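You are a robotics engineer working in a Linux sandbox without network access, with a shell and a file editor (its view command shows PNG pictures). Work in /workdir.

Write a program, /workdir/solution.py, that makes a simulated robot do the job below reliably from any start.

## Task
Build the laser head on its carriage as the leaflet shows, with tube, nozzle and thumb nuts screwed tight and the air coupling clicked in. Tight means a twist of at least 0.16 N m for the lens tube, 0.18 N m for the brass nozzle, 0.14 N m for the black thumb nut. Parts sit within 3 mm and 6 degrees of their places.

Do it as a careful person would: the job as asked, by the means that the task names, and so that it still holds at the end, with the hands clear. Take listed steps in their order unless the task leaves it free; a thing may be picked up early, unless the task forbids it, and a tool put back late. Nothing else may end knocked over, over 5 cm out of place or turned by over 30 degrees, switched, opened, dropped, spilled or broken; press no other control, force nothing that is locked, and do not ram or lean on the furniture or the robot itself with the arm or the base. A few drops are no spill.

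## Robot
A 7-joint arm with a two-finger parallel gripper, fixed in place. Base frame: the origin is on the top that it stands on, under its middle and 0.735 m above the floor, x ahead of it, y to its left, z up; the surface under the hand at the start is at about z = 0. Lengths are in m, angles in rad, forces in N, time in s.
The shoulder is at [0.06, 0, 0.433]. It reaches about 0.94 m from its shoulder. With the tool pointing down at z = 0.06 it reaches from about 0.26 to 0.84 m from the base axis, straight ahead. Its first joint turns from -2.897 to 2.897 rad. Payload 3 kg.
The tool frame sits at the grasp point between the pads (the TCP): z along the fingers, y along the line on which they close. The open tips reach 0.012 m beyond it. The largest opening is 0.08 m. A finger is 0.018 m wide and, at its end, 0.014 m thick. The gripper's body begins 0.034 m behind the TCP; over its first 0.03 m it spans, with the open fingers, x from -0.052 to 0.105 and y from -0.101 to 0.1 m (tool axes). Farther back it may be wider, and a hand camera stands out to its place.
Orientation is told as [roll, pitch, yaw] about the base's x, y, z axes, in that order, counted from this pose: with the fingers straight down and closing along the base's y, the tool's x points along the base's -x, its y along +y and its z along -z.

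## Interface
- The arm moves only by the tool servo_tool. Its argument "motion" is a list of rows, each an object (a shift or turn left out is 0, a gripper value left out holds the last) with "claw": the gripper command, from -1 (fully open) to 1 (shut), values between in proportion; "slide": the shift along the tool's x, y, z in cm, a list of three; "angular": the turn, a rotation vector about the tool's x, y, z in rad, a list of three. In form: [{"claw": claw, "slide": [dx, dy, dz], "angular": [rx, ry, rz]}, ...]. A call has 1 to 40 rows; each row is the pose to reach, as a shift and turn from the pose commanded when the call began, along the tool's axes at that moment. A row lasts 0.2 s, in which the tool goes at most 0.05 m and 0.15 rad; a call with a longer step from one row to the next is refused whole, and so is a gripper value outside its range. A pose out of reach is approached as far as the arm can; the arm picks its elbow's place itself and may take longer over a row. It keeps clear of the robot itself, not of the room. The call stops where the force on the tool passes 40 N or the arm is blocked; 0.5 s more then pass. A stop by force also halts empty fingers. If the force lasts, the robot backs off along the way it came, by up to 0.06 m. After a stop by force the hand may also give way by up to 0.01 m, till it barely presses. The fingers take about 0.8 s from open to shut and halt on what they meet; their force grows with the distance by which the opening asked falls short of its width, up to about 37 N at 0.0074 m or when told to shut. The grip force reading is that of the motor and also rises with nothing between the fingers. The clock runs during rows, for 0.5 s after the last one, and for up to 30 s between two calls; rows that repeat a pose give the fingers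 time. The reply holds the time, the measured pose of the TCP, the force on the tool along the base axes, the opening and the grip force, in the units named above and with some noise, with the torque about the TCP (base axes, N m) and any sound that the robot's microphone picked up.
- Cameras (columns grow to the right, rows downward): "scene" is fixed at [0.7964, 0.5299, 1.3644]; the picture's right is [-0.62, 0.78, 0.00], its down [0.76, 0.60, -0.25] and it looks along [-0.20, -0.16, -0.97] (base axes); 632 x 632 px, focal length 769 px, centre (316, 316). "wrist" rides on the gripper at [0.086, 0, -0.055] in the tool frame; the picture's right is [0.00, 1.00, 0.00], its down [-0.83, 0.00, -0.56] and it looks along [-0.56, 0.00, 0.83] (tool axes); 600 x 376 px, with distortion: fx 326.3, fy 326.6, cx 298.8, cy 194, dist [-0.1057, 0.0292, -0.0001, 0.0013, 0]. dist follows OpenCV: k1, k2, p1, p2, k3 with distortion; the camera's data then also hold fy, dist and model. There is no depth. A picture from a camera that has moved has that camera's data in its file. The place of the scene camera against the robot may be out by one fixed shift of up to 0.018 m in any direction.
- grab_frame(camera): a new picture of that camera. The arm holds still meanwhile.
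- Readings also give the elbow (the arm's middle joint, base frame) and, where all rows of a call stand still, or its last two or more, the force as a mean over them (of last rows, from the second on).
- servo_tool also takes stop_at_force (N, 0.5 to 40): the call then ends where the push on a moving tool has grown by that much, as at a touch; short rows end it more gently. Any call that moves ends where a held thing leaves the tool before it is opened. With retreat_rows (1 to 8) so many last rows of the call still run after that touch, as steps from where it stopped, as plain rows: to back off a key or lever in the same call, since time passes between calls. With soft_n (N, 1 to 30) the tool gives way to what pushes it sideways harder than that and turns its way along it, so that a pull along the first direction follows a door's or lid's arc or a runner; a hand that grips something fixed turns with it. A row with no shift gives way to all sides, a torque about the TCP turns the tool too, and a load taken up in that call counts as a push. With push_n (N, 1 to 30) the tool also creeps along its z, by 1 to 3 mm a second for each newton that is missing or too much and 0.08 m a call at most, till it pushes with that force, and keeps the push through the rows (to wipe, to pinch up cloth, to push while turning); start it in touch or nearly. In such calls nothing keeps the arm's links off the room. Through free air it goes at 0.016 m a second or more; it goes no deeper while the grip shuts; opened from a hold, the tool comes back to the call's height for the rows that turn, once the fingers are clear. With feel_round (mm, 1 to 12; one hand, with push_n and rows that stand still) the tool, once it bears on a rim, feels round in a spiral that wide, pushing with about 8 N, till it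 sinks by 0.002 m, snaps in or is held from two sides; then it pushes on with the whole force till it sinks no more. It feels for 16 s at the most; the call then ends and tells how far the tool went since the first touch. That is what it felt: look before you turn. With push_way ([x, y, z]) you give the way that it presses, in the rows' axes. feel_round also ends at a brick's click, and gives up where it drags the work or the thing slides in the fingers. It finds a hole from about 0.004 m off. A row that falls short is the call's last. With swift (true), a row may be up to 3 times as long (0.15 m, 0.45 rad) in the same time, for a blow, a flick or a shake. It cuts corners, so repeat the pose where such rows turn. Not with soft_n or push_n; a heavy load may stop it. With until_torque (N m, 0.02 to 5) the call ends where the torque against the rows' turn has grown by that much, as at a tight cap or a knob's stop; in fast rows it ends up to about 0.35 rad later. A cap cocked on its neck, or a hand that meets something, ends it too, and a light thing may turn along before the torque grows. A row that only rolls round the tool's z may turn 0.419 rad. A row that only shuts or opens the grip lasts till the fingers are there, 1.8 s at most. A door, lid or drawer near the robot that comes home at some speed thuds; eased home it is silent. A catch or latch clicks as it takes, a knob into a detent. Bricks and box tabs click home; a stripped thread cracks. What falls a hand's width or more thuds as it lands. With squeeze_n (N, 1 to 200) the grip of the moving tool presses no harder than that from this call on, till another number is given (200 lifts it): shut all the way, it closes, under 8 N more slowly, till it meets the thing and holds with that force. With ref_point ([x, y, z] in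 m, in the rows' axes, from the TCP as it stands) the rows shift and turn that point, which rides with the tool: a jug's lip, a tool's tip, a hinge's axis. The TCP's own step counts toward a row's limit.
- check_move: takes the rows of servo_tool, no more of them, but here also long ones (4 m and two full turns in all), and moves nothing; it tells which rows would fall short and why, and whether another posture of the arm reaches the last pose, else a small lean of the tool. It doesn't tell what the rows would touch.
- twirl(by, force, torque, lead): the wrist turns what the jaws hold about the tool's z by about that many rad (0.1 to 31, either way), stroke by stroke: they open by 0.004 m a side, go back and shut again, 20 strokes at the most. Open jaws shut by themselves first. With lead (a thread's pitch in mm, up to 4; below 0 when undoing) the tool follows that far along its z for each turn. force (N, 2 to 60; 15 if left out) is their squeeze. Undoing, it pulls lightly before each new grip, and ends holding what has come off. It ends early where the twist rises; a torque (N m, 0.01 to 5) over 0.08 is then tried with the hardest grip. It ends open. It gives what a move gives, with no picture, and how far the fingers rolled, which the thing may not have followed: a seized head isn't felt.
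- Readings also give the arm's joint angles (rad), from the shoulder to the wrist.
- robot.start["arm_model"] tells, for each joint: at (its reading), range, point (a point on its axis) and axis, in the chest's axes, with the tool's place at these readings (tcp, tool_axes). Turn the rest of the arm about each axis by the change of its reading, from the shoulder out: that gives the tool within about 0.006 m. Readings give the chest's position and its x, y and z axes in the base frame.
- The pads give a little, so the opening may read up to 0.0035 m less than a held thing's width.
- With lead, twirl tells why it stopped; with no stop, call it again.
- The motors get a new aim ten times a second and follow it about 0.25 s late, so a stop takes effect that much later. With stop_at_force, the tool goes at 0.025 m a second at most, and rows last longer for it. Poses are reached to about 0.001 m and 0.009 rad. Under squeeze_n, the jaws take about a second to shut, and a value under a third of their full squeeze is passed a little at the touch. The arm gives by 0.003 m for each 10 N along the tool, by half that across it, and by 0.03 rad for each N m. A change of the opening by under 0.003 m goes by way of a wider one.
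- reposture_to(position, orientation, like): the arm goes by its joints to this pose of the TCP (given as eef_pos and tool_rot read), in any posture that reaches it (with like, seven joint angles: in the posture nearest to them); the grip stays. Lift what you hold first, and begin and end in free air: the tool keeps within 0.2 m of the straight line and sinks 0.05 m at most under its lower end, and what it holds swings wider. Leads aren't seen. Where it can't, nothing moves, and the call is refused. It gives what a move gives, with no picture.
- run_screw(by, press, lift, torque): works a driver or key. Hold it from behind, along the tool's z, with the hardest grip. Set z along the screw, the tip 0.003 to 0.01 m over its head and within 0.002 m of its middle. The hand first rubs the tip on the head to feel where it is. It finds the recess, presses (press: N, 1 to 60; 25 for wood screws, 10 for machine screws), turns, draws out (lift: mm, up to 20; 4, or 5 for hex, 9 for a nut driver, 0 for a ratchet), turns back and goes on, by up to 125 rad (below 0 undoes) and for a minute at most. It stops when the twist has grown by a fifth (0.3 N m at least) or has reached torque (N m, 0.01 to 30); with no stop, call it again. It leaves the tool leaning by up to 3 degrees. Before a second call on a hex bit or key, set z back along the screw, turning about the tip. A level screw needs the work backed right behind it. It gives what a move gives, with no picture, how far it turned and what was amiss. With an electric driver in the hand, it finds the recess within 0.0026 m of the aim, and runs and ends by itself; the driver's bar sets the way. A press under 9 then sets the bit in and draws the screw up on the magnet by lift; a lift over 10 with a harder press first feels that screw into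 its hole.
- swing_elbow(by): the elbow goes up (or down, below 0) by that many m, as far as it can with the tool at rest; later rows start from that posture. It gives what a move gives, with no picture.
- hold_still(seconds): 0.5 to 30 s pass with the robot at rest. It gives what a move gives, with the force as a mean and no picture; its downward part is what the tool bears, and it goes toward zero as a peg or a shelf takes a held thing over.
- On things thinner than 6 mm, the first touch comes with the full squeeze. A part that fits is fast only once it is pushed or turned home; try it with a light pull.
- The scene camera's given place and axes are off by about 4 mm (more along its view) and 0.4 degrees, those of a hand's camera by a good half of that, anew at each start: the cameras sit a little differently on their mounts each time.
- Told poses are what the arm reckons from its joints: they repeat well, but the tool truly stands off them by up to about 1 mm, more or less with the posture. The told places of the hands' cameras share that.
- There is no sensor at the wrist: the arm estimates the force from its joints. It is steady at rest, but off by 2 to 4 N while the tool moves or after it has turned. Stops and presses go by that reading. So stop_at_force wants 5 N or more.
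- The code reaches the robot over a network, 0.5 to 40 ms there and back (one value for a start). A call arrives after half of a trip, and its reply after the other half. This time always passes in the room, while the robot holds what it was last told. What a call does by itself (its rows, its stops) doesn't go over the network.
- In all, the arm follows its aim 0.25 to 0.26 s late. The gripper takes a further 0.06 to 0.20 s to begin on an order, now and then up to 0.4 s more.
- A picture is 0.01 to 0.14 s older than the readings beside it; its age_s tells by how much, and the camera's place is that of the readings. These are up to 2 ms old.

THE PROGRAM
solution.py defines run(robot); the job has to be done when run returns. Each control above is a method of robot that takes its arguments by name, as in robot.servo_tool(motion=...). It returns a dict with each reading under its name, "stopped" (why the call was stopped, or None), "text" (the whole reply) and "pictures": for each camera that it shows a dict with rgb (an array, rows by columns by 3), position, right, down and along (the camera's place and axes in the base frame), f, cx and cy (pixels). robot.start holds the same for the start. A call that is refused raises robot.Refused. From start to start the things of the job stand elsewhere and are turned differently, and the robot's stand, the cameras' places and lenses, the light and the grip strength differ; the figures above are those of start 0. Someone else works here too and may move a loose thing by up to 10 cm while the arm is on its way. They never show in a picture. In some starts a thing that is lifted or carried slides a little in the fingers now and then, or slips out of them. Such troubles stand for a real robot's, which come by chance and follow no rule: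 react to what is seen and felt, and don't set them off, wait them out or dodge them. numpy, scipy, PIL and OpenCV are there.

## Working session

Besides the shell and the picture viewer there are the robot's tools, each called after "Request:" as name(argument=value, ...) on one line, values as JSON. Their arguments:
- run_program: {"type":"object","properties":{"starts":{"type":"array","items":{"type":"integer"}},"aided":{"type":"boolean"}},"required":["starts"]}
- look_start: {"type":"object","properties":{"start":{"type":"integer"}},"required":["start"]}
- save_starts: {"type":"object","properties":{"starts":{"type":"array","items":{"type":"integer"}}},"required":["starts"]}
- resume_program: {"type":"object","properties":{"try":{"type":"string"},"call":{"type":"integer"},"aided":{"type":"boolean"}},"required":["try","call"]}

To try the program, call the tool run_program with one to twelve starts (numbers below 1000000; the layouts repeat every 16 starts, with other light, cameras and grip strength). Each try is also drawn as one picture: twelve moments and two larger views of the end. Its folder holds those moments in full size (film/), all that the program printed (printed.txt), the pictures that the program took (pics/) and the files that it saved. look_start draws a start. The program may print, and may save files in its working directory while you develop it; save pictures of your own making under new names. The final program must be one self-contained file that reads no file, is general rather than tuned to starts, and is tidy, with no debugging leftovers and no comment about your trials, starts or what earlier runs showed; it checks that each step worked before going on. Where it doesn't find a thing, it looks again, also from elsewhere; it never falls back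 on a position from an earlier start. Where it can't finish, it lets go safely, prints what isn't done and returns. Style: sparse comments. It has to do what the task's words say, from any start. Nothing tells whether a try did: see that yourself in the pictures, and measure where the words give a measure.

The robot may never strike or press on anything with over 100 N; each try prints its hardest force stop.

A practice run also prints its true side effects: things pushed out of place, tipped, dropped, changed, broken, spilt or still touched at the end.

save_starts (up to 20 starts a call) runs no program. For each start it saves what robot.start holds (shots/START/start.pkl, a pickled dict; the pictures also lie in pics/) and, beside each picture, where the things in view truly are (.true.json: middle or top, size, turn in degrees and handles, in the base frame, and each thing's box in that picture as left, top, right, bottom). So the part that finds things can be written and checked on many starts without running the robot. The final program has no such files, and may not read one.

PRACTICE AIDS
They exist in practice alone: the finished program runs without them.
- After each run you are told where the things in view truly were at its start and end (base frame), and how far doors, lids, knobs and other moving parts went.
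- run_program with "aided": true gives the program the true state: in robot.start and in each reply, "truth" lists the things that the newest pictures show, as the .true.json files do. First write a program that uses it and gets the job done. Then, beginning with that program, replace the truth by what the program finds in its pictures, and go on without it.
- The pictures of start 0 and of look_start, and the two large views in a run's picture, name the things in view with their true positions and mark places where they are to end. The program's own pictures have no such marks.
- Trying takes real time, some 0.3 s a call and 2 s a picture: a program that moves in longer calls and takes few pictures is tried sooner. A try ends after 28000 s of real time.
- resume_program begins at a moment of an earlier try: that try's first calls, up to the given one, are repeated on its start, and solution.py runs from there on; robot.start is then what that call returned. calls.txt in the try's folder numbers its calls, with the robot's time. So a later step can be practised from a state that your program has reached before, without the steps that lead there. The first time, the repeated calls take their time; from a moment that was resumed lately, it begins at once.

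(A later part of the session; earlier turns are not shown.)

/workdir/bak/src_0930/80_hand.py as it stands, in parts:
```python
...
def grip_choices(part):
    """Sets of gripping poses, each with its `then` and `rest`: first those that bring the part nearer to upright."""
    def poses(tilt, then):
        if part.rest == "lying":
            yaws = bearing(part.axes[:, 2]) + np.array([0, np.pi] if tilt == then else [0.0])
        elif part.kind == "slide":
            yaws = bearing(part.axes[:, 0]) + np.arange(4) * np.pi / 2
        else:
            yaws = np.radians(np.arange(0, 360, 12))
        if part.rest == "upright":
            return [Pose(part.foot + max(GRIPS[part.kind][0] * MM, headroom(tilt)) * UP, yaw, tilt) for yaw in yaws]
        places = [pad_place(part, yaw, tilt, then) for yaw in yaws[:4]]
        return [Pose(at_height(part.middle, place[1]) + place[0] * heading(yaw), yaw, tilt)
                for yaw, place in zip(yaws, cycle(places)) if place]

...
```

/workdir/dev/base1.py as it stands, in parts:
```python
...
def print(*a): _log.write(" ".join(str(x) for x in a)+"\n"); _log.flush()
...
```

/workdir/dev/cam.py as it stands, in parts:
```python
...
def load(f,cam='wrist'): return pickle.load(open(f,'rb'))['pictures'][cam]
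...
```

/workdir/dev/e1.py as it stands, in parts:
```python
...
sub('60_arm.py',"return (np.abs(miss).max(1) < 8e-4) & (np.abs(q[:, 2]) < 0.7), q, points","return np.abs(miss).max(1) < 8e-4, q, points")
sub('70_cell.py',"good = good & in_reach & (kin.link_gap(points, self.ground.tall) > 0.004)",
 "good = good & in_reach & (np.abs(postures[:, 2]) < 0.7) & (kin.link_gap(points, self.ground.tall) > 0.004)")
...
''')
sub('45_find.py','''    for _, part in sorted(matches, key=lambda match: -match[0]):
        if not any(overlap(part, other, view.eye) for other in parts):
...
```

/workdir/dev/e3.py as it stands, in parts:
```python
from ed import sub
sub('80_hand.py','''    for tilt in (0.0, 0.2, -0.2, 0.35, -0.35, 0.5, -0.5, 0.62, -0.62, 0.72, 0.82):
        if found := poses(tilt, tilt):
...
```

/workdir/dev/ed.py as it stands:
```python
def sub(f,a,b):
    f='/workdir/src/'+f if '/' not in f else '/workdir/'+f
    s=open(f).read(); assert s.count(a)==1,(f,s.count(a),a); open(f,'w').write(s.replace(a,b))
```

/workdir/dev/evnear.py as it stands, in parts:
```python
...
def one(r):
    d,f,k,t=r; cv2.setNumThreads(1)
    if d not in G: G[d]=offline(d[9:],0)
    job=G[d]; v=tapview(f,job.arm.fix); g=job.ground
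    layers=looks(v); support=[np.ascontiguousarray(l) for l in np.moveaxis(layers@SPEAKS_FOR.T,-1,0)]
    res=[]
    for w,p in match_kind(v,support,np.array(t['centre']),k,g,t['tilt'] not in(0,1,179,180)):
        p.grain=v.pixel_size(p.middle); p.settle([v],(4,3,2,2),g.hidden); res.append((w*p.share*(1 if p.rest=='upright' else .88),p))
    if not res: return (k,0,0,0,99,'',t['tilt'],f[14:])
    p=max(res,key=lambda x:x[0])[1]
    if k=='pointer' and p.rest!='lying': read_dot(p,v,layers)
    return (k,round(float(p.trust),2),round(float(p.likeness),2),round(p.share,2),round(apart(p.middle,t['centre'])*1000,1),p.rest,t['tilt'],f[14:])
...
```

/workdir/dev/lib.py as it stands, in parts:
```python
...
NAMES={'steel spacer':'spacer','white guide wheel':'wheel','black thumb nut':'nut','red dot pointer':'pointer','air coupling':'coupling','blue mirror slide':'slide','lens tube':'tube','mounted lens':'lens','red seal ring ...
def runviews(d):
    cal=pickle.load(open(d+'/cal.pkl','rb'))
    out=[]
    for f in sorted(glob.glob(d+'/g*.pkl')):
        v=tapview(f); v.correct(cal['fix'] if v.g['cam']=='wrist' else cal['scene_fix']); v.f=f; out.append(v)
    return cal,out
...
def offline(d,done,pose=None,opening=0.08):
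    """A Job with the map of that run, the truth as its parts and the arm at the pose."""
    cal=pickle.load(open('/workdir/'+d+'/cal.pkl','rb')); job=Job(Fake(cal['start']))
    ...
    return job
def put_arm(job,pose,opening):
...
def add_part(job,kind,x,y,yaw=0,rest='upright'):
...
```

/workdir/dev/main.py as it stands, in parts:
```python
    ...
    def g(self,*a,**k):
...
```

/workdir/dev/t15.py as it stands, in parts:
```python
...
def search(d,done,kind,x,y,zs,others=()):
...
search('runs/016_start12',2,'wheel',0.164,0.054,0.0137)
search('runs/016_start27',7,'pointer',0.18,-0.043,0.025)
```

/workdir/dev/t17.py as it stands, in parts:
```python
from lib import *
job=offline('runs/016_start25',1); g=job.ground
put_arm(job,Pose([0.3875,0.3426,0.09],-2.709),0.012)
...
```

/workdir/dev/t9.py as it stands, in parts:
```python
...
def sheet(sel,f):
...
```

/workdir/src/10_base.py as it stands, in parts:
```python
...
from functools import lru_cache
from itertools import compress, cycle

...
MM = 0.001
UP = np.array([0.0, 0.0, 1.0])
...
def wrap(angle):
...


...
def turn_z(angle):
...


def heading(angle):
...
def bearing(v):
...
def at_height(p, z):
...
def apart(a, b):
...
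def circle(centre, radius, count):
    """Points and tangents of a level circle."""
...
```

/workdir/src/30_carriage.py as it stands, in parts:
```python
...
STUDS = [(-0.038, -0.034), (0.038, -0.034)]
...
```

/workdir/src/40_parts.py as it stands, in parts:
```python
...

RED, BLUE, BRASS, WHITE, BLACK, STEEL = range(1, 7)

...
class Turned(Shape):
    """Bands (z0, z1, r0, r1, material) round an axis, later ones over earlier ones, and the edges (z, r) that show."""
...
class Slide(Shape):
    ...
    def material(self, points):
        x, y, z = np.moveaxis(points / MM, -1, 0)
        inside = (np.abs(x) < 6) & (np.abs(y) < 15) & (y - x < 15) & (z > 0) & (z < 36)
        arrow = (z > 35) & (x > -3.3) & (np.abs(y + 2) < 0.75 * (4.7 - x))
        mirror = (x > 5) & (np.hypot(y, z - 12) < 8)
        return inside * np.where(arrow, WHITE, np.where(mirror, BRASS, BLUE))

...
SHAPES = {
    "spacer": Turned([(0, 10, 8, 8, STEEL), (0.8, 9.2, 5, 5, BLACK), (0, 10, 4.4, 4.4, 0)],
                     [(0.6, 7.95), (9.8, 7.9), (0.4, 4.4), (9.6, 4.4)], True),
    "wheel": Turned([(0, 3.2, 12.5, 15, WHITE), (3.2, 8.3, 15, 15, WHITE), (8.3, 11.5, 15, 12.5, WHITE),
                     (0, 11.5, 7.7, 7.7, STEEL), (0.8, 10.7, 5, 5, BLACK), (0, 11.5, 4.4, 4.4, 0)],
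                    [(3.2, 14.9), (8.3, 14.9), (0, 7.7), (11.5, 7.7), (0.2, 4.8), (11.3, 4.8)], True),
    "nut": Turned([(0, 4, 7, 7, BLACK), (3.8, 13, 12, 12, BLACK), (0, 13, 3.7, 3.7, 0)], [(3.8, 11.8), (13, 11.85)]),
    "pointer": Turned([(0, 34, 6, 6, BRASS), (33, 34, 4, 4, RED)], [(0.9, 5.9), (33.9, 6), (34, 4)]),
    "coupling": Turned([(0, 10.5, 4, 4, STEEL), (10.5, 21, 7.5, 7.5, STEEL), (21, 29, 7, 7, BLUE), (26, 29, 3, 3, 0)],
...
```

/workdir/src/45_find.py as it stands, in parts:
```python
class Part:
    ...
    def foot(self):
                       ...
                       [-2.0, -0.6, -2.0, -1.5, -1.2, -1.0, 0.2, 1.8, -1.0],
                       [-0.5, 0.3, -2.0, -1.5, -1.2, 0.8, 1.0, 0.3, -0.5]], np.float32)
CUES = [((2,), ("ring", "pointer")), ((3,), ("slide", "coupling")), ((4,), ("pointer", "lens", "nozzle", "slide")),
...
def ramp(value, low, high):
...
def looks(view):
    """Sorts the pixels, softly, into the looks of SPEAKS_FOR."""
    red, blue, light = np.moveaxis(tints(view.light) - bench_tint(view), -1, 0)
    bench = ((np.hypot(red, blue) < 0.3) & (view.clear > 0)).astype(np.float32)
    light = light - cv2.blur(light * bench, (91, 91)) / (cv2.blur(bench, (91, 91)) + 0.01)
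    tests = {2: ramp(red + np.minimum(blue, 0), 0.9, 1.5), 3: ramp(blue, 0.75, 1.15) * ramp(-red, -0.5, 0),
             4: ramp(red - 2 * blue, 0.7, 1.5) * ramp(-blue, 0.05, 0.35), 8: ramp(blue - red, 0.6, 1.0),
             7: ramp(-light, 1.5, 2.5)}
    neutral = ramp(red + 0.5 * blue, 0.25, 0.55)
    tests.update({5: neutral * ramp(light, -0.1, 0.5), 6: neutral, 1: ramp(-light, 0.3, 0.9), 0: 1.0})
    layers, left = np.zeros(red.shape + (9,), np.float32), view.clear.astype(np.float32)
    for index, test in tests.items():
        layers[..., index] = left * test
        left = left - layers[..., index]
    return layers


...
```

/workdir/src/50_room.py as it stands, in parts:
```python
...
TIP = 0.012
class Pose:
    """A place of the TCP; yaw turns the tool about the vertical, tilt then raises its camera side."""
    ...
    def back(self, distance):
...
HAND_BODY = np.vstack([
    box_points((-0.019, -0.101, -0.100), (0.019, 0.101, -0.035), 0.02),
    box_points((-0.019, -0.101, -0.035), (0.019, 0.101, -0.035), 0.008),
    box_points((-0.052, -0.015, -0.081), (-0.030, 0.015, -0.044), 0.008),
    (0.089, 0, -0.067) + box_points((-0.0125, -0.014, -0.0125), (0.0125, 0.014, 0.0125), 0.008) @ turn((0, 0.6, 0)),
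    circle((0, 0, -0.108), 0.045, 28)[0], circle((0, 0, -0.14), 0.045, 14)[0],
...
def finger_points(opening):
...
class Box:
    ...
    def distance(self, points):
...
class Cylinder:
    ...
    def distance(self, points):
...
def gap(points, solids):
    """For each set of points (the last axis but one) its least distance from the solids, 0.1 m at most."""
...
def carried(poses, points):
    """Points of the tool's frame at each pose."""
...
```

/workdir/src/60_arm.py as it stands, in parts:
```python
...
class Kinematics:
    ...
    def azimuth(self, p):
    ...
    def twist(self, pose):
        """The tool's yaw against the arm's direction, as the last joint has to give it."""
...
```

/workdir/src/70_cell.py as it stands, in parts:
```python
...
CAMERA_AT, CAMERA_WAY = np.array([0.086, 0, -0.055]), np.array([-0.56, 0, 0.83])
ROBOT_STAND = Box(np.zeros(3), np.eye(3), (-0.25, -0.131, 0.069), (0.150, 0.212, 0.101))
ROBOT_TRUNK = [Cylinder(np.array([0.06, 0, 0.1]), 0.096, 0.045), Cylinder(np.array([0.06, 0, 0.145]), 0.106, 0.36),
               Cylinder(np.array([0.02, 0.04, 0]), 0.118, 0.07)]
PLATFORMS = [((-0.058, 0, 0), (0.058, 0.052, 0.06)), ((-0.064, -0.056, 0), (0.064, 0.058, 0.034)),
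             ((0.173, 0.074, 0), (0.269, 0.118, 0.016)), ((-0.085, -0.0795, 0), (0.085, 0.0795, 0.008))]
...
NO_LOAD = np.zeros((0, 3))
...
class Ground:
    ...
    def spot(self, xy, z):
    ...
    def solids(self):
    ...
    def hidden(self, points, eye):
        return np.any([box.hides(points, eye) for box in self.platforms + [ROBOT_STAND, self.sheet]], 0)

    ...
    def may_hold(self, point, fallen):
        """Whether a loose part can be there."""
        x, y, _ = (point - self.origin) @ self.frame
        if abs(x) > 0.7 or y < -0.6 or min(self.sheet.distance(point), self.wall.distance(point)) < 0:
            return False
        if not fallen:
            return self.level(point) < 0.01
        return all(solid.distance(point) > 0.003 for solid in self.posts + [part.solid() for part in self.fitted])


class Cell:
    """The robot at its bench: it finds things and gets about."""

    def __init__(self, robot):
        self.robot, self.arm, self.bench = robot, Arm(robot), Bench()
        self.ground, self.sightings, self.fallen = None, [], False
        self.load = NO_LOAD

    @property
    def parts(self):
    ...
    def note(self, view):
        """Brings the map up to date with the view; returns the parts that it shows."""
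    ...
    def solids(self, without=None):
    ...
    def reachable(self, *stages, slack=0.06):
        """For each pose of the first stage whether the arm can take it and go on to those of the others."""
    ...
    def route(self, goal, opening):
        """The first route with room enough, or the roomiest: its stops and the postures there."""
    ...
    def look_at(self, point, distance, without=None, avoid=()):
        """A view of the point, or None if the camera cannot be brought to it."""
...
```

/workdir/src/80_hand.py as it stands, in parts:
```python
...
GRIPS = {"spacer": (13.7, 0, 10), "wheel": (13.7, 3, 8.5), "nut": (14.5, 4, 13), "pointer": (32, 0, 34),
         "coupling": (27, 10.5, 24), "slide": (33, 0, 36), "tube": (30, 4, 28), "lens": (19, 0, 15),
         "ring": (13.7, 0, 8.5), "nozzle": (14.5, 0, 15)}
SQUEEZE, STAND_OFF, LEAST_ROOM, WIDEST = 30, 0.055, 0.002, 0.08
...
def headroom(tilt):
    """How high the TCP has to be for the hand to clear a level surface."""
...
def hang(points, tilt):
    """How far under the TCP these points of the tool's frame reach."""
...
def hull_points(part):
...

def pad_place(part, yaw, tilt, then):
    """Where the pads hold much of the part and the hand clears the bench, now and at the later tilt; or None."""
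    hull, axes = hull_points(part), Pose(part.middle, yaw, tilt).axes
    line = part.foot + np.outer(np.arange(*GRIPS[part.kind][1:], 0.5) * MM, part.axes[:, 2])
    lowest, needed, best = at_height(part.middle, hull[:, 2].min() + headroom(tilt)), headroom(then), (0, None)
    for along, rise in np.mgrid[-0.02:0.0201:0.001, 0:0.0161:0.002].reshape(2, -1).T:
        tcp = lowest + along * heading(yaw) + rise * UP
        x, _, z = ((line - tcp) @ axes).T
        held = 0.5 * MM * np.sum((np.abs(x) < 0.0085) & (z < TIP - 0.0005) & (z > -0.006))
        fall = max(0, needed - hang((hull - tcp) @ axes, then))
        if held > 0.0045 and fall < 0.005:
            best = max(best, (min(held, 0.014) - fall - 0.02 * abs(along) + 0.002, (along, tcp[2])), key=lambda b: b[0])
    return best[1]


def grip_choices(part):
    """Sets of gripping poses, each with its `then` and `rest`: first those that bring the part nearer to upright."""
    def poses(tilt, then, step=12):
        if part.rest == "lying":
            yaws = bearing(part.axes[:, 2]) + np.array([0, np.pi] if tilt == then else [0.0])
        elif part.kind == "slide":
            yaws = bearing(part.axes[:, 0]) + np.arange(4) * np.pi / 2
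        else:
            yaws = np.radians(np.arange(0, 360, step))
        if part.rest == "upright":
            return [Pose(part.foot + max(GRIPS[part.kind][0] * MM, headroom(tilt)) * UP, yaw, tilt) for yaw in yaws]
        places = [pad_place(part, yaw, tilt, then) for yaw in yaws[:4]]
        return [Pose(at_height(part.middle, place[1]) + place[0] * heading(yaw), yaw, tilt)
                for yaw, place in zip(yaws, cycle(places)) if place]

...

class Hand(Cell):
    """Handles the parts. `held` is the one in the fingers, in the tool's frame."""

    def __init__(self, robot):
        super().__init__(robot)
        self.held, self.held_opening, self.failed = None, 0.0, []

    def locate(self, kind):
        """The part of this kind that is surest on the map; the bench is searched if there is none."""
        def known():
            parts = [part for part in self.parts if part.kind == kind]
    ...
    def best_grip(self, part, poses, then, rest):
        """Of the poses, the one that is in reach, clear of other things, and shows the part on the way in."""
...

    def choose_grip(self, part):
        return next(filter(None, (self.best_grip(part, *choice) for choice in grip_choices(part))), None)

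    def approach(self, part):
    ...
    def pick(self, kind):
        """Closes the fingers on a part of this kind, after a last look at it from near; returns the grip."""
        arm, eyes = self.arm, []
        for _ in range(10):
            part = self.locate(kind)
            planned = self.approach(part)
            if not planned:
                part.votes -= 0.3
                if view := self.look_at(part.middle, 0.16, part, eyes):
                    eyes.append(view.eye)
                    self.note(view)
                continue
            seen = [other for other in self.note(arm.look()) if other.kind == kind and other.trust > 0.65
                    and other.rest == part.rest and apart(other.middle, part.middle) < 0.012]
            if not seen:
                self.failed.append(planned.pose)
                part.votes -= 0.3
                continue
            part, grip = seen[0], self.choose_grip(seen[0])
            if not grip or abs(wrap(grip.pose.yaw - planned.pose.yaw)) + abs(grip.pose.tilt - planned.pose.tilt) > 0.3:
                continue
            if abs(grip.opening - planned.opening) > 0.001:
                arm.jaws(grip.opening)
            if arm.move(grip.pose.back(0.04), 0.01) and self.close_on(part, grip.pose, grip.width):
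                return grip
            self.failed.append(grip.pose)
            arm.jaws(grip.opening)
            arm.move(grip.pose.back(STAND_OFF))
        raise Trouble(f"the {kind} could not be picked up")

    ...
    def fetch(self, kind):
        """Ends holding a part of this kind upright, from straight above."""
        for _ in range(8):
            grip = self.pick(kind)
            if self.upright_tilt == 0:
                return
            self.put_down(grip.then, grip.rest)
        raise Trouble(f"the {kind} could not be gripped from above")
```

View /workdir/v/a.png

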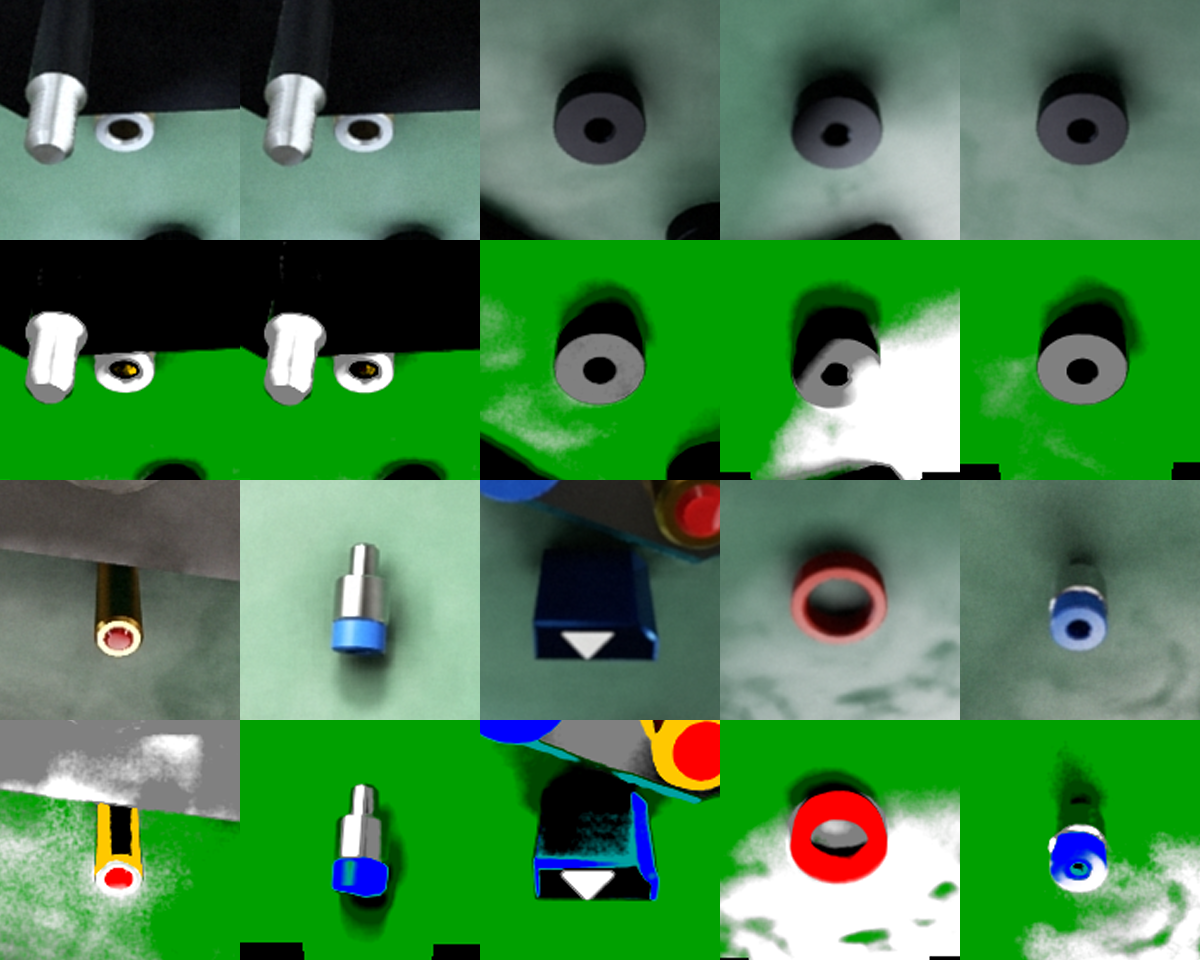

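```bash
cd /workdir/dev && cat > e4.py <<'E'
from ed import sub
sub('40_parts.py',"RED, BLUE, BRASS, WHITE, BLACK, STEEL = range(1, 7)","RED, BLUE, BRASS, WHITE, BLACK, STEEL, NAVY, SHEEN = range(1, 9)")
sub('40_parts.py',"np.where(mirror, BRASS, BLUE))","np.where(mirror, BRASS, NAVY))")
sub('40_parts.py','''    "nut": Turned([(0, 4, 7, 7, BLACK), (3.8, 13, 12, 12, BLACK), (0, 13, 3.7, 3.7, 0)], [(3.8, 11.8), (13, 11.85)]),
''','''    "nut": Turned([(0, 4, 7, 7, BLACK), (3.8, 13, 12, 12, BLACK), (12, 13, 11.5, 11.5, SHEEN), (0, 1, 6.5, 6.5, SHEEN),
                   (3.8, 4.8, 11.5, 11.5, SHEEN), (0, 13, 3.7, 3.7, 0)], [(3.8, 11.8), (13, 11.85), (13, 3.9)]),
''')
sub('45_find.py','''[-0.5, 0.3, -2.0, -1.5, -1.2, 0.8, 1.0, 0.3, -0.5]], np.float32)''','''[-0.5, 0.3, -2.0, -1.5, -1.2, 0.8, 1.0, 0.3, -0.5],
                       [-2.0, -1.0, -2.0, 2.0, -2.0, -0.8, -0.6, 0.4, 0.4],
                       [-2.0, -1.0, -2.0, -1.5, -1.2, -0.3, 1.2, 1.6, -1.0]], np.float32)''')
sub('45_find.py',"ramp(blue, 0.75, 1.15) * ramp(-red, -0.5, 0)","ramp(blue, 0.75, 1.15) * ramp(blue - red, 0.3, 0.7)")
E
python e4.py; python evnear.py; sed -i 's/p.settle(\[v\],(4,3,2,2)/p.settle([v],(7,4,3,2,2)/' evnear.py; python evnear.py
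```

```text
spacer 73 trust med 1.03 worst [(0.38, 0.4, 0.21, '021_start19/g0023.pkl'), (0.43, 0.42, 0.26, '021_start19/g0021.pkl')] err max 37.3
wheel 46 trust med 1.27 worst [(0.98, 0.7, 0.68, '021_start21/g0059.pkl'), (1.01, 0.71, 0.7, '021_start21/g0080.pkl')] err max 2.6
nut 48 trust med 1.04 worst [(0.5, 0.57, 0.26, '021_start21/g0099.pkl'), (0.9, 0.86, 0.51, '021_start21/g0101.pkl')] err max 3.9
pointer 24 trust med 1.04 worst [(0.15, 0.19, 0.08, '021_start25/g0241.pkl'), (0.82, 0.54, 0.59, '021_start25/g0243.pkl')] err max 40.0
   wrong rest ('pointer', 0.15, 0.19, 0.08, 40.0, 'inverted', 0, '021_start25/g0241.pkl')
coupling 24 trust med 1.02 worst [(0.56, 0.61, 0.3, '015_start10/g0183.pkl'), (0.85, 0.51, 0.64, '021_start22/g0189.pkl')] err max 2.5
slide 18 trust med 1.02 worst [(0.78, 0.55, 0.55, '021_start21/g0188.pkl'), (0.78, 0.51, 0.57, '021_start21/g0248.pkl')] err max 2.7
tube 17 trust med 1.13 worst [(0.93, 0.61, 0.67, '021_start27/g0244.pkl'), (1.03, 0.7, 0.72, '016_start24/g0204.pkl')] err max 2.5
lens 15 trust med 1.16 worst [(1.03, 0.49, 0.83, '016_start23/g0239.pkl'), (1.07, 0.42, 0.9, '016_start23/g0268.pkl')] err max 2.5
ring 15 trust med 1.25 worst [(0.82, 0.59, 0.57, '021_start21/g0382.pkl'), (1.1, 0.78, 0.75, '016_start23/g0288.pkl')] err max 2.3
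nozzle 17 trust med 1.09 worst [(0.84, 0.74, 0.51, '015_start10/g0330.pkl'), (0.97, 0.93, 0.55, '021_start25/g0344.pkl')] err max 3.2
spacer 73 trust med 1.03 worst [(0.41, 0.42, 0.24, '021_start19/g0021.pkl'), (0.42, 0.4, 0.25, '021_start19/g0023.pkl')] err max 37.4
wheel 46 trust med 1.28 worst [(0.98, 0.7, 0.68, '021_start21/g0059.pkl'), (1.02, 0.71, 0.71, '021_start21/g0080.pkl')] err max 2.6
nut 48 trust med 1.04 worst [(0.56, 0.57, 0.31, '021_start21/g0099.pkl'), (0.9, 0.87, 0.51, '021_start21/g0126.pkl')] err max 2.8
   wrong rest ('nut', 0.56, 0.57, 0.31, 1.9, 'inverted', 0, '021_start21/g0099.pkl')
pointer 24 trust med 1.02 worst [(0.16, 0.19, 0.09, '021_start25/g0241.pkl'), (0.81, 0.83, 0.45, '016_start17/g0188.pkl')] err max 40.0
   wrong rest ('pointer', 0.16, 0.19, 0.09, 40.0, 'inverted', 0, '021_start25/g0241.pkl')
coupling 24 trust med 1.02 worst [(0.61, 0.61, 0.35, '015_start10/g0183.pkl'), (0.85, 0.51, 0.64, '021_start22/g0189.pkl')] err max 2.7
slide 18 trust med 1.04 worst [(0.77, 0.51, 0.57, '021_start21/g0248.pkl'), (0.78, 0.55, 0.55, '021_start21/g0188.pkl')] err max 2.3
tube 17 trust med 1.13 worst [(0.92, 0.61, 0.66, '021_start27/g0244.pkl'), (1.03, 0.7, 0.73, '016_start24/g0204.pkl')] err max 2.5
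lens 15 trust med 1.14 worst [(1.03, 0.49, 0.83, '016_start23/g0239.pkl'), (1.07, 0.42, 0.9, '016_start23/g0268.pkl')] err max 2.5
ring 15 trust med 1.24 worst [(0.81, 0.59, 0.56, '021_start21/g0382.pkl'), (1.09, 0.78, 0.74, '016_start23/g0288.pkl')] err max 2.3
nozzle 17 trust med 1.09 worst [(0.83, 0.74, 0.5, '015_start10/g0330.pkl'), (1.02, 0.81, 0.66, '016_start17/g0345.pkl')] err max 3.1
```

```bash
cd /workdir/dev && sed -i 's/p.settle(\[v\],(7,4,3,2,2)/p.settle([v],(4,3,2,2)/' evnear.py && for r in 3.3 3.6 4.2 4.5; do sed -i -E "s/\(13, 11.85\), \(13, [0-9.]+\)/(13, 11.85), (13, $r)/" ../src/40_parts.py; echo $r; python evnear.py nut | cut -c1-170; done
```

```text
3.3
nut 48 trust med 1.04 worst [(0.52, 0.57, 0.28, '021_start21/g0099.pkl'), (0.82, 0.74, 0.49, '016_start17/g0108.pkl')] err max 4.0
3.6
nut 48 trust med 1.02 worst [(0.52, 0.57, 0.28, '021_start21/g0099.pkl'), (0.85, 0.87, 0.45, '021_start21/g0126.pkl')] err max 3.9
4.2
nut 48 trust med 1.06 worst [(0.52, 0.57, 0.28, '021_start21/g0099.pkl'), (0.93, 0.87, 0.54, '021_start21/g0126.pkl')] err max 3.8
4.5
nut 48 trust med 1.04 worst [(0.54, 0.57, 0.3, '021_start21/g0099.pkl'), (0.92, 0.74, 0.6, '016_start17/g0106.pkl')] err max 2.8
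   wrong rest ('nut', 0.54, 0.57, 0.3, 2.1, 'inverted', 0, '021_start21/g0099.pkl')
```

```bash
cd /workdir/dev && sed -i -E "s/\(13, 11.85\), \(13, [0-9.]+\)/(13, 11.85), (0, 6.9)/" ../src/40_parts.py && python evnear.py nut | cut -c1-170; cat > e5.py <<'E'
from ed import sub
sub('10_base.py',"from itertools import compress, cycle","from itertools import chain, compress, cycle")
sub('80_hand.py','''def pad_place(part, yaw, tilt, then):
    """Where the pads hold much of the part and the hand clears the bench, now and at the later tilt; or None."""
    hull, axes = hull_points(part), Pose(part.middle, yaw, tilt).axes
    line = part.foot + np.outer(np.arange(*GRIPS[part.kind][1:], 0.5) * MM, part.axes[:, 2])
    lowest''','''def facing(part):
    """The bearing of a lying part or of the slide's arrow; None if the part can be gripped from any side."""
    if part.rest == "lying":
        return bearing(part.axes[:, 2])
    return bearing(part.axes[:, 0]) if part.kind == "slide" else None


def pad_hold(part, tcp, axes):
    """How long a stretch of the part lies between the pads."""
    line = part.foot + np.outer(np.arange(*GRIPS[part.kind][1:], 0.5) * MM, part.axes[:, 2])
    x, _, z = ((line - tcp) @ axes).T
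    return 0.5 * MM * np.sum((np.abs(x) < 0.0085) & (z < TIP - 0.0005) & (z > -0.006))


def pad_place(part, yaw, tilt, then):
    """Where the pads hold much of the part and the hand clears the bench, now and at the later tilt; or None."""
    hull, axes = hull_points(part), Pose(part.middle, yaw, tilt).axes
    lowest''')
sub('80_hand.py','''        x, _, z = ((line - tcp) @ axes).T
        held = 0.5 * MM * np.sum((np.abs(x) < 0.0085) & (z < TIP - 0.0005) & (z > -0.006))
        fall = max(0, needed - hang((hull - tcp) @ axes, then))
''','''        held, fall = pad_hold(part, tcp, axes), max(0, needed - hang((hull - tcp) @ axes, then))
''')
sub('80_hand.py','''    def poses(tilt, then, step=12):
        if part.rest == "lying":
            yaws = bearing(part.axes[:, 2]) + np.array([0, np.pi] if tilt == then else [0.0])
        elif part.kind == "slide":
            yaws = bearing(part.axes[:, 0]) + np.arange(4) * np.pi / 2
        else:
            yaws = np.radians(np.arange(0, 360, step))
''','''    def poses(tilt, then):
        yaws = grip_yaws(part, 12)[:1 if part.rest == "lying" and tilt != then else None]
''')
sub('80_hand.py','''def pad_hold(''','''def grip_yaws(part, step):
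    if facing(part) is None:
        return np.radians(np.arange(0, 360, step))
    return facing(part) + np.radians(np.arange(0, 360, 180 if part.rest == "lying" else 90))


def pad_hold(''')
s=open('/workdir/src/80_hand.py').read()
a=s.index('    if part.rest == "upright":\n        close = '); b=s.index('\n\nclass Hand')
s=s[:a]+s[b:]
open('/workdir/src/80_hand.py','w').write(s)
sub('80_hand.py','''    def choose_grip(self, part):
        return next(filter(None, (self.best_grip(part, *choice) for choice in grip_choices(part))), None)
''','''    def corner_grips(self, part, aside):
        """Poses for a part in a tight corner, by a random search.

        They may hold it near the pads' edge, or stand to one side so that the closing fingers draw it out.
        """
        random, yaws, floor = np.random.default_rng(0), grip_yaws(part, 1), hull_points(part)[:, 2].min()
        aside *= WIDEST / 2 - part.shape.radius - 0.003
        opening = 2 * (part.shape.radius + aside) + 0.006

        def pose(about, lean, along, rise, side):
            yaw, tilt = yaws[int(about * len(yaws)) % len(yaws)], -0.62 + 1.47 * np.clip(lean, 0, 1)
            offset = turn_z(yaw) @ (0.03 * (along - 0.5), np.copysign(aside, side - 0.5), 0)
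            z = floor + headroom(tilt) + max(rise, 0) ** 2 * part.shape.height
            return Pose(at_height(part.middle, z) + offset, yaw, tilt if abs(tilt) > 0.08 else 0.0)

        def merits(tries):
            poses = [pose(*one) for one in tries]
            ready = [pose.back(STAND_OFF) for pose in poses]
            room = np.minimum(*(self.room(some, opening, part, NO_LOAD) for some in (poses, ready)))
            held = np.array([pad_hold(part, pose.p, pose.axes) for pose in poses])
            merit = np.minimum(room, 0.006) + 0.3 * np.minimum(held, 0.008) + 3 * np.minimum(held - 0.0035, 0)
            return merit - 0.001 * np.abs(tries[:, 1] - 0.42) - 0.03 * ~self.reachable(ready)

        tries = random.random((800, 5))
        tries = tries[np.argsort(-merits(tries))[:40]]
        for spread in (0.1, 0.06, 0.04, 0.03, 0.02, 0.01):
            near = tries[:, None] + spread * random.normal(size=(len(tries), 10, 5)) * (0.4, 1, 1.5, 2, 0)
            near[:, 0] = tries
            tries = near[np.arange(len(near)), merits(near.reshape(-1, 5)).reshape(len(near), -1).argmax(1)]
        return [one for one in (pose(*one) for one in tries) if pad_hold(part, one.p, one.axes) > 0.003]

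    def choose_grip(self, part):
        corners = ((self.corner_grips(part, aside), None, part.rest) for aside in (0, 1))
        grips = (self.best_grip(part, *choice) for choice in chain(grip_choices(part), corners))
        return next(filter(None, grips), None)

    def adjusted(self, grip, old, new):
        """The grip as it follows the part to where that was seen anew, or None if it no longer does there."""
        by = 0.0 if facing(old) is None else wrap(facing(new) - facing(old))
        pose = Pose(new.middle + turn_z(by) @ (grip.pose.p - old.middle), grip.pose.yaw + by, grip.pose.tilt)
        return self.best_grip(new, [pose], grip.then, grip.rest) if abs(by) < 0.3 else None
''')
sub('80_hand.py','''            part, grip = seen[0], self.choose_grip(seen[0])
            if not grip or abs(wrap(grip.pose.yaw - planned.pose.yaw)) + abs(grip.pose.tilt - planned.pose.tilt) > 0.3:
                continue
''','''            part, grip = seen[0], self.adjusted(planned, part, seen[0])
            if not grip:
                continue
''')
E
python e5.py; cat > t18.py <<'E'
from lib import *
def test(d,done,kind,x,y,others=(),z=0,rest='upright',yaw=0):
    job=offline(d,done); put_arm(job,Pose(job.ground.spot(STUDS[0],0.1),job.arm.kin.azimuth(job.ground.origin)),0.02); p=add_part(job,kind,x,y,yaw,rest); p.middle[2]+=z
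    for o in others: add_part(job,*o)
    for k in range(15):
        t=time.time(); g=job.choose_grip(p)
        if not g: print(kind,'none %.1fs'%(time.time()-t)); break
        try: job.route(g.pose.back(STAND_OFF),g.opening); ok=True
        except Trouble: ok=False; job.failed+=2*[g.pose]
        print(kind,'tw %.0f tilt %.2f open %.3f room %.4f hold %.4f'%(np.degrees(job.arm.kin.twist(g.pose)),g.pose.tilt,g.opening,job.room([g.pose],g.opening,p)[0],pad_hold(p,g.pose.p,g.pose.axes)),(g.pose.p-p.middle)@turn_z(g.pose.yaw),ok,'%.1fs'%(time.time()-t))
        if ok: break
if __name__=='__main__':
    test('runs/021_start12',2,'wheel',0.164,0.054,[('nut',0.201,0.253)])
    test('runs/021_start12',2,'wheel',0.1625,0.053,[('nut',0.201,0.253)])
    test('runs/021_start31',6,'coupling',0.4555,0.2202,z=0.008)
    test('runs/021_start31',6,'coupling',0.4568,0.2218,z=0.008)
    test('runs/016_start27',7,'pointer',0.18,-0.043)
    test('runs/016_start25',1,'spacer',0.345,-0.063)
E
python t18.py
```

```text
nut 48 trust med 1.15 worst [(0.51, 0.57, 0.27, '021_start21/g0099.pkl'), (0.96, 0.73, 0.64, '016_start17/g0104.pkl')] err max 3.9
wheel tw 129 tilt -0.62 open 0.080 room 0.0027 hold 0.0035 [-0.0026 -0.022   0.0115] True 8.2s
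wheel none 8.1s
coupling tw -30 tilt 0.00 open 0.027 room 0.0080 hold 0.0100 [-0.0074  0.      0.0108] True 6.9s
coupling tw -29 tilt 0.00 open 0.027 room 0.0071 hold 0.0085 [-0.0082 -0.      0.0123] True 6.8s
pointer tw 188 tilt -0.62 open 0.024 room 0.0105 hold 0.0160 [0.    0.    0.015] True 0.4s
spacer tw 36 tilt -0.50 open 0.028 room 0.0114 hold 0.0065 [0.     0.     0.0113] True 1.2s
```

```bash
cd /workdir/dev && cat > t22.py <<'E'
from lib import *
job=offline('runs/021_start12',2); put_arm(job,Pose([0.4,0,0.2],0),0.08); p=add_part(job,'wheel',0.1625,0.053)
az=job.arm.kin.azimuth(p.middle)
def lim(P,op):
    b=carried([P],np.vstack([HAND_BODY,finger_points(op)])); return [(round(float(a),1),k) for a,k in sorted((gap(b,[so])[0]*1000,k) for k,so in enumerate(job.solids(p)))[:3]]
ps=job.corner_grips(p,1)
ps.sort(key=lambda P:-min(job.room([P,P.back(.055)],.08,p)))
for P in ps[:8]: print('tw %.0f tilt %.2f'%(np.degrees(job.arm.kin.twist(P)),P.tilt),((P.p-p.middle)@turn_z(P.yaw)*1000).round(1),'hold',pad_hold(p,P.p,P.axes),lim(P,.08),lim(P.back(.055),.08),job.reachable([P.back(.055)],[P]))
for e in (0,.002,.004):
  for t in (.62,.66,.72):
    P=max((Pose(p.foot+headroom(t)*UP+e*heading(y)+.022*heading(y+np.pi/2),y,t) for y in az+np.radians(np.arange(-70,-35,1))),key=lambda P:job.room([P],.08,p)[0])
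    print(e,t,'tw %.0f'%np.degrees(job.arm.kin.twist(P)),pad_hold(p,P.p,P.axes),lim(P,.08),lim(P.back(.055),.08),job.reachable([P.back(.055)],[P]),job.reachable([P]))
E
python t22.py
```

```text
tw -51 tilt 0.67 [ 1.  22.  12.6] hold 0.004 [(2.0, 1), (3.0, 3), (4.7, 8)] [(2.3, 4), (10.7, 2), (24.2, 1)] [ True]
tw -52 tilt 0.59 [ 2.7 22.  10.7] hold 0.004 [(1.2, 1), (1.2, 0), (4.0, 3)] [(5.2, 2), (11.5, 4), (18.2, 1)] [ True]
tw -53 tilt 0.62 [ 0.8 22.  11.9] hold 0.004 [(1.1, 0), (1.7, 1), (2.1, 3)] [(6.8, 2), (9.6, 4), (20.3, 1)] [ True]
tw 132 tilt -0.62 [ -2.6 -22.   11.5] hold 0.0035 [(0.5, 0), (4.1, 8), (6.4, 3)] [(8.1, 4), (27.1, 0), (30.1, 1)] [ True]
tw -54 tilt 0.55 [-1.3 22.  11.4] hold 0.0055 [(-1.7, 0), (-0.4, 1), (-0.2, 3)] [(0.2, 2), (11.8, 1), (13.4, 0)] [ True]
tw -31 tilt 0.77 [ 2.5 22.  12.3] hold 0.004 [(-2.6, 1), (-2.6, 8), (2.5, 2)] [(0.6, 4), (21.0, 2), (30.9, 8)] [ True]
tw 125 tilt -0.57 [ -0.7 -22.   10.7] hold 0.005 [(-2.9, 0), (0.2, 4), (1.1, 3)] [(14.5, 1), (15.1, 4), (15.6, 0)] [ True]
tw -28 tilt 0.78 [ 2.5 22.  12.8] hold 0.0035 [(-3.1, 1), (-2.9, 8), (1.6, 2)] [(5.6, 4), (22.3, 2), (30.0, 0)] [ True]
0 0.62 tw -53 0.0055 [(1.0, 0), (1.0, 1), (1.5, 3)] [(6.3, 2), (9.9, 4), (19.3, 1)] [ True] [ True]
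0 0.66 tw -52 0.0055 [(1.7, 1), (1.8, 3), (3.4, 8)] [(3.8, 4), (9.5, 2), (22.2, 1)] [ True] [ True]
0 0.72 tw -53 0.0045000000000000005 [(0.8, 8), (1.1, 3), (4.8, 1)] [(-1.5, 4), (15.0, 2), (26.8, 8)] [ True] [ True]
0.002 0.62 tw -52 0.0045000000000000005 [(1.7, 1), (2.8, 0), (3.4, 3)] [(7.5, 2), (8.1, 4), (20.3, 1)] [ True] [ True]
0.002 0.66 tw -52 0.005 [(3.2, 1), (3.2, 3), (3.7, 8)] [(3.2, 4), (10.9, 2), (23.5, 1)] [ True] [ True]
0.002 0.72 tw -53 0.0055 [(2.5, 3), (2.8, 8), (5.6, 2)] [(-1.9, 4), (16.4, 2), (26.8, 8)] [ True] [ True]
0.004 0.62 tw -52 0.003 [(3.2, 1), (3.3, 0), (4.9, 3)] [(7.4, 4), (8.9, 2), (21.5, 1)] [ True] [ True]
0.004 0.66 tw -52 0.003 [(4.7, 3), (4.7, 1), (4.8, 8)] [(2.8, 4), (12.3, 2), (24.8, 1)] [ True] [ True]
0.004 0.72 tw -53 0.0035 [(4.0, 3), (4.9, 8), (5.6, 2)] [(-3.6, 4), (17.8, 2), (26.8, 8)] [ True] [ True]
```

```bash
cd /workdir/dev && cat > e6.py <<'E'
from ed import sub
sub('80_hand.py','''        tries = random.random((800, 5))
        tries = tries[np.argsort(-merits(tries))[:40]]
        for spread in (0.1, 0.06, 0.04, 0.03, 0.02, 0.01):
            near = tries[:, None] + spread * random.normal(size=(len(tries), 10, 5)) * (0.4, 1, 1.5, 2, 0)
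            near[:, 0] = tries
            tries = near[np.arange(len(near)), merits(near.reshape(-1, 5)).reshape(len(near), -1).argmax(1)]
''','''        tries = random.random((800, 5))
        scores = merits(tries)
        for count, spread in ((40, 0.1), (40, 0.06), (30, 0.04), (20, 0.03), (15, 0.02), (10, 0.01), (10, 0.01)):
            steps = spread * random.normal(size=(count, 300 // count, 5)) * (0.3, 1, 2, 3, 0)
            steps[:, 0] = 0
            near = tries[np.argsort(-scores)[:count], None] + steps
            scores = merits(near.reshape(-1, 5)).reshape(count, -1)
            tries, scores = near[np.arange(count), scores.argmax(1)], scores.max(1)
''')
sub('80_hand.py',"max(rise, 0) ** 2 * part.shape.height","max(rise - 0.4, 0) * part.shape.height")
sub('80_hand.py',"merit = np.minimum(room, 0.006) +","merit = np.minimum(room, 0.0045) +")
sub('80_hand.py',"return merit - 0.001 * np.abs(tries[:, 1] - 0.42) - 0.03 * ~self.reachable(ready)","return merit - 0.003 * np.abs(tries[:, 1:3] - (0.42, 0.5)).sum(1) - 0.03 * ~self.reachable(ready)")
sub('80_hand.py',"            if self.upright_tilt == 0:\n","            if self.upright_tilt == 0 and abs(self.held.foot[0]) < 0.002:\n")
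sub('70_cell.py',"(-0.25, -0.131, 0.069), (0.150, 0.212, 0.101))","(-0.25, -0.129, 0.071), (0.148, 0.21, 0.099))")
sub('70_cell.py',"0.096, 0.045), Cylinder(np.array([0.06, 0, 0.145]), 0.106, 0.36),","0.094, 0.045), Cylinder(np.array([0.06, 0, 0.145]), 0.104, 0.36),")
sub('70_cell.py',"0.118, 0.07)]","0.116, 0.07)]")
E
python e6.py; python t18.py
```

```text
wheel tw 131 tilt -0.61 open 0.080 room 0.0043 hold 0.0035 [-0.0033 -0.022   0.0107] True 7.7s
wheel tw 130 tilt -0.62 open 0.080 room 0.0023 hold 0.0035 [-0.0021 -0.022   0.0115] True 6.9s
coupling tw -32 tilt 0.00 open 0.027 room 0.0048 hold 0.0125 [-0.0057  0.      0.0083] True 5.5s
coupling tw -30 tilt 0.00 open 0.027 room 0.0050 hold 0.0095 [-0.0057  0.      0.0114] True 5.5s
pointer tw 188 tilt -0.62 open 0.024 room 0.0125 hold 0.0160 [0.    0.    0.015] True 0.5s
spacer tw 36 tilt -0.50 open 0.028 room 0.0114 hold 0.0065 [0.     0.     0.0113] True 1.1s
```

```bash
cd /workdir/dev && cat > e7.py <<'E'
from ed import sub
sub('70_cell.py','''PLATFORMS = [''','''ROBOT_CORE = Box(np.zeros(3), np.eye(3), (-0.12, -0.08, 0.1), (0.13, 0.08, 0.5))
PLATFORMS = [''')
sub('70_cell.py',"self.platforms + [ROBOT_STAND, self.sheet]]","self.platforms + [ROBOT_STAND, ROBOT_CORE, self.sheet]]")
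sub('70_cell.py','''        if abs(x) > 0.7 or y < -0.6 or min(self.sheet.distance(point), self.wall.distance(point)) < 0:
            return False
''','''        if abs(x) > 0.7 or y < -0.6 or np.hypot(*point[:2]) > 0.98:
            return False
        if min(self.sheet.distance(point), self.wall.distance(point)) < 0:
            return False
''')
sub('80_hand.py','''            if not planned:
                part.votes -= 0.3
                if view := self.look_at(part.middle, 0.16, part, eyes):
                    eyes.append(view.eye)
                    self.note(view)
                continue
''','''            if not planned:
                part.votes -= 0.3
                view = len(eyes) < 2 and self.look_at(part.middle, 0.16, part, eyes)
                if not view:
                    break
                eyes.append(view.eye)
                self.note(view)
                continue
''')
E
python e7.py; cat > t23.py <<'E'
from lib import *
L={}
for d in sorted(glob.glob('/workdir/runs/01[0156]_*')+glob.glob('/workdir/runs/021_*')):
    if not os.path.exists(d+'/cal.pkl'): continue
    s=int(d.split('start')[1]); cal=pickle.load(open(d+'/cal.pkl','rb')); o,fr=cal['origin'],cal['frame']
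    parts=[]
    for f in sorted(glob.glob(d+'/g*.pkl'))[:9]:
        g=pickle.load(open(f,'rb'))
        for t in g['truth'] or []:
            k=NAMES.get(t['name'])
            if k and t['centre'][2]<0.03 and not any(apart(t['centre'],p[1])<0.01 for p in parts): parts.append((k,np.array(t['centre']),t['tilt']))
    if len(parts)>=len(L.get(s%16,(0,0,[]))[2]): L[s%16]=(o,fr,parts,d)
pickle.dump(L,open('layouts.pkl','wb'))
im=np.full((700,900,3),255,np.uint8); P=lambda p:(int(450+p[0]*1000),int(300-p[1]*1000))
cv2.rectangle(im,P((-.085,-.08)),P((.085,.08)),(0,128,128),1); cv2.rectangle(im,P((.173,.074)),P((.269,.118)),(0,128,200),1)
col=dict(zip(SHAPES,[(128,128,128),(200,200,0),(0,0,0),(0,128,255),(255,0,0),(128,0,0),(0,100,0),(0,200,200),(0,0,255),(200,0,200)]))
for s in sorted(L):
    o,fr,parts,d=L[s]; r=(np.zeros(3)-o)@fr
    dm=min(apart(a[1],b[1]) for i,a in enumerate(parts) for b in parts[:i])
    print(s,len(parts),o[:2].round(3),round(np.degrees(bearing(fr[:,0]))),'robot at',r[:2].round(2),'min gap %.3f'%dm,'r %.2f..%.2f'%(min(np.hypot(*p[1][:2]) for p in parts),max(np.hypot(*p[1][:2]) for p in parts)))
    for k,c,t in parts: cv2.circle(im,P((c-o)@fr),5,col[k],-1)
for i,k in enumerate(col): cv2.putText(im,k,(5,15+15*i),0,.5,col[k],1)
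cv2.imwrite('/workdir/v/a.png',im)
E
python t23.py
```

```text
0 13 [0.481 0.135] 180 robot at [0.48 0.14] min gap 0.083 r 0.28..0.90
1 13 [0.471 0.213] 0 robot at [-0.47 -0.21] min gap 0.059 r 0.26..0.84
2 13 [0.278 0.472] -135 robot at [0.53 0.14] min gap 0.057 r 0.29..0.80
3 13 [ 0.471 -0.28 ] 135 robot at [0.53 0.14] min gap 0.061 r 0.24..0.86
4 13 [0.481 0.185] -180 robot at [0.48 0.18] min gap 0.045 r 0.32..0.90
5 13 [0.37  0.313] 0 robot at [-0.37 -0.31] min gap 0.055 r 0.34..0.78
6 13 [0.526 0.084] -135 robot at [ 0.43 -0.31] min gap 0.035 r 0.26..0.78
7 13 [0.314 0.43 ] -90 robot at [ 0.43 -0.31] min gap 0.044 r 0.29..0.85
8 13 [0.598 0.153] -135 robot at [ 0.53 -0.32] min gap 0.042 r 0.33..0.84
9 14 [0.385 0.293] -135 robot at [ 0.48 -0.06] min gap 0.061 r 0.22..0.80
10 13 [0.314 0.53 ] -90 robot at [ 0.53 -0.31] min gap 0.046 r 0.25..0.83
11 13 [0.458 0.224] -135 robot at [ 0.48 -0.17] min gap 0.050 r 0.19..0.79
12 13 [0.479 0.186] -180 robot at [0.48 0.18] min gap 0.049 r 0.17..0.73
13 13 [ 0.399 -0.277] 135 robot at [0.48 0.08] min gap 0.064 r 0.18..0.82
14 13 [0.531 0.136] 180 robot at [0.53 0.14] min gap 0.036 r 0.29..0.90
15 14 [0.529 0.237] -180 robot at [0.53 0.24] min gap 0.065 r 0.26..0.81
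```

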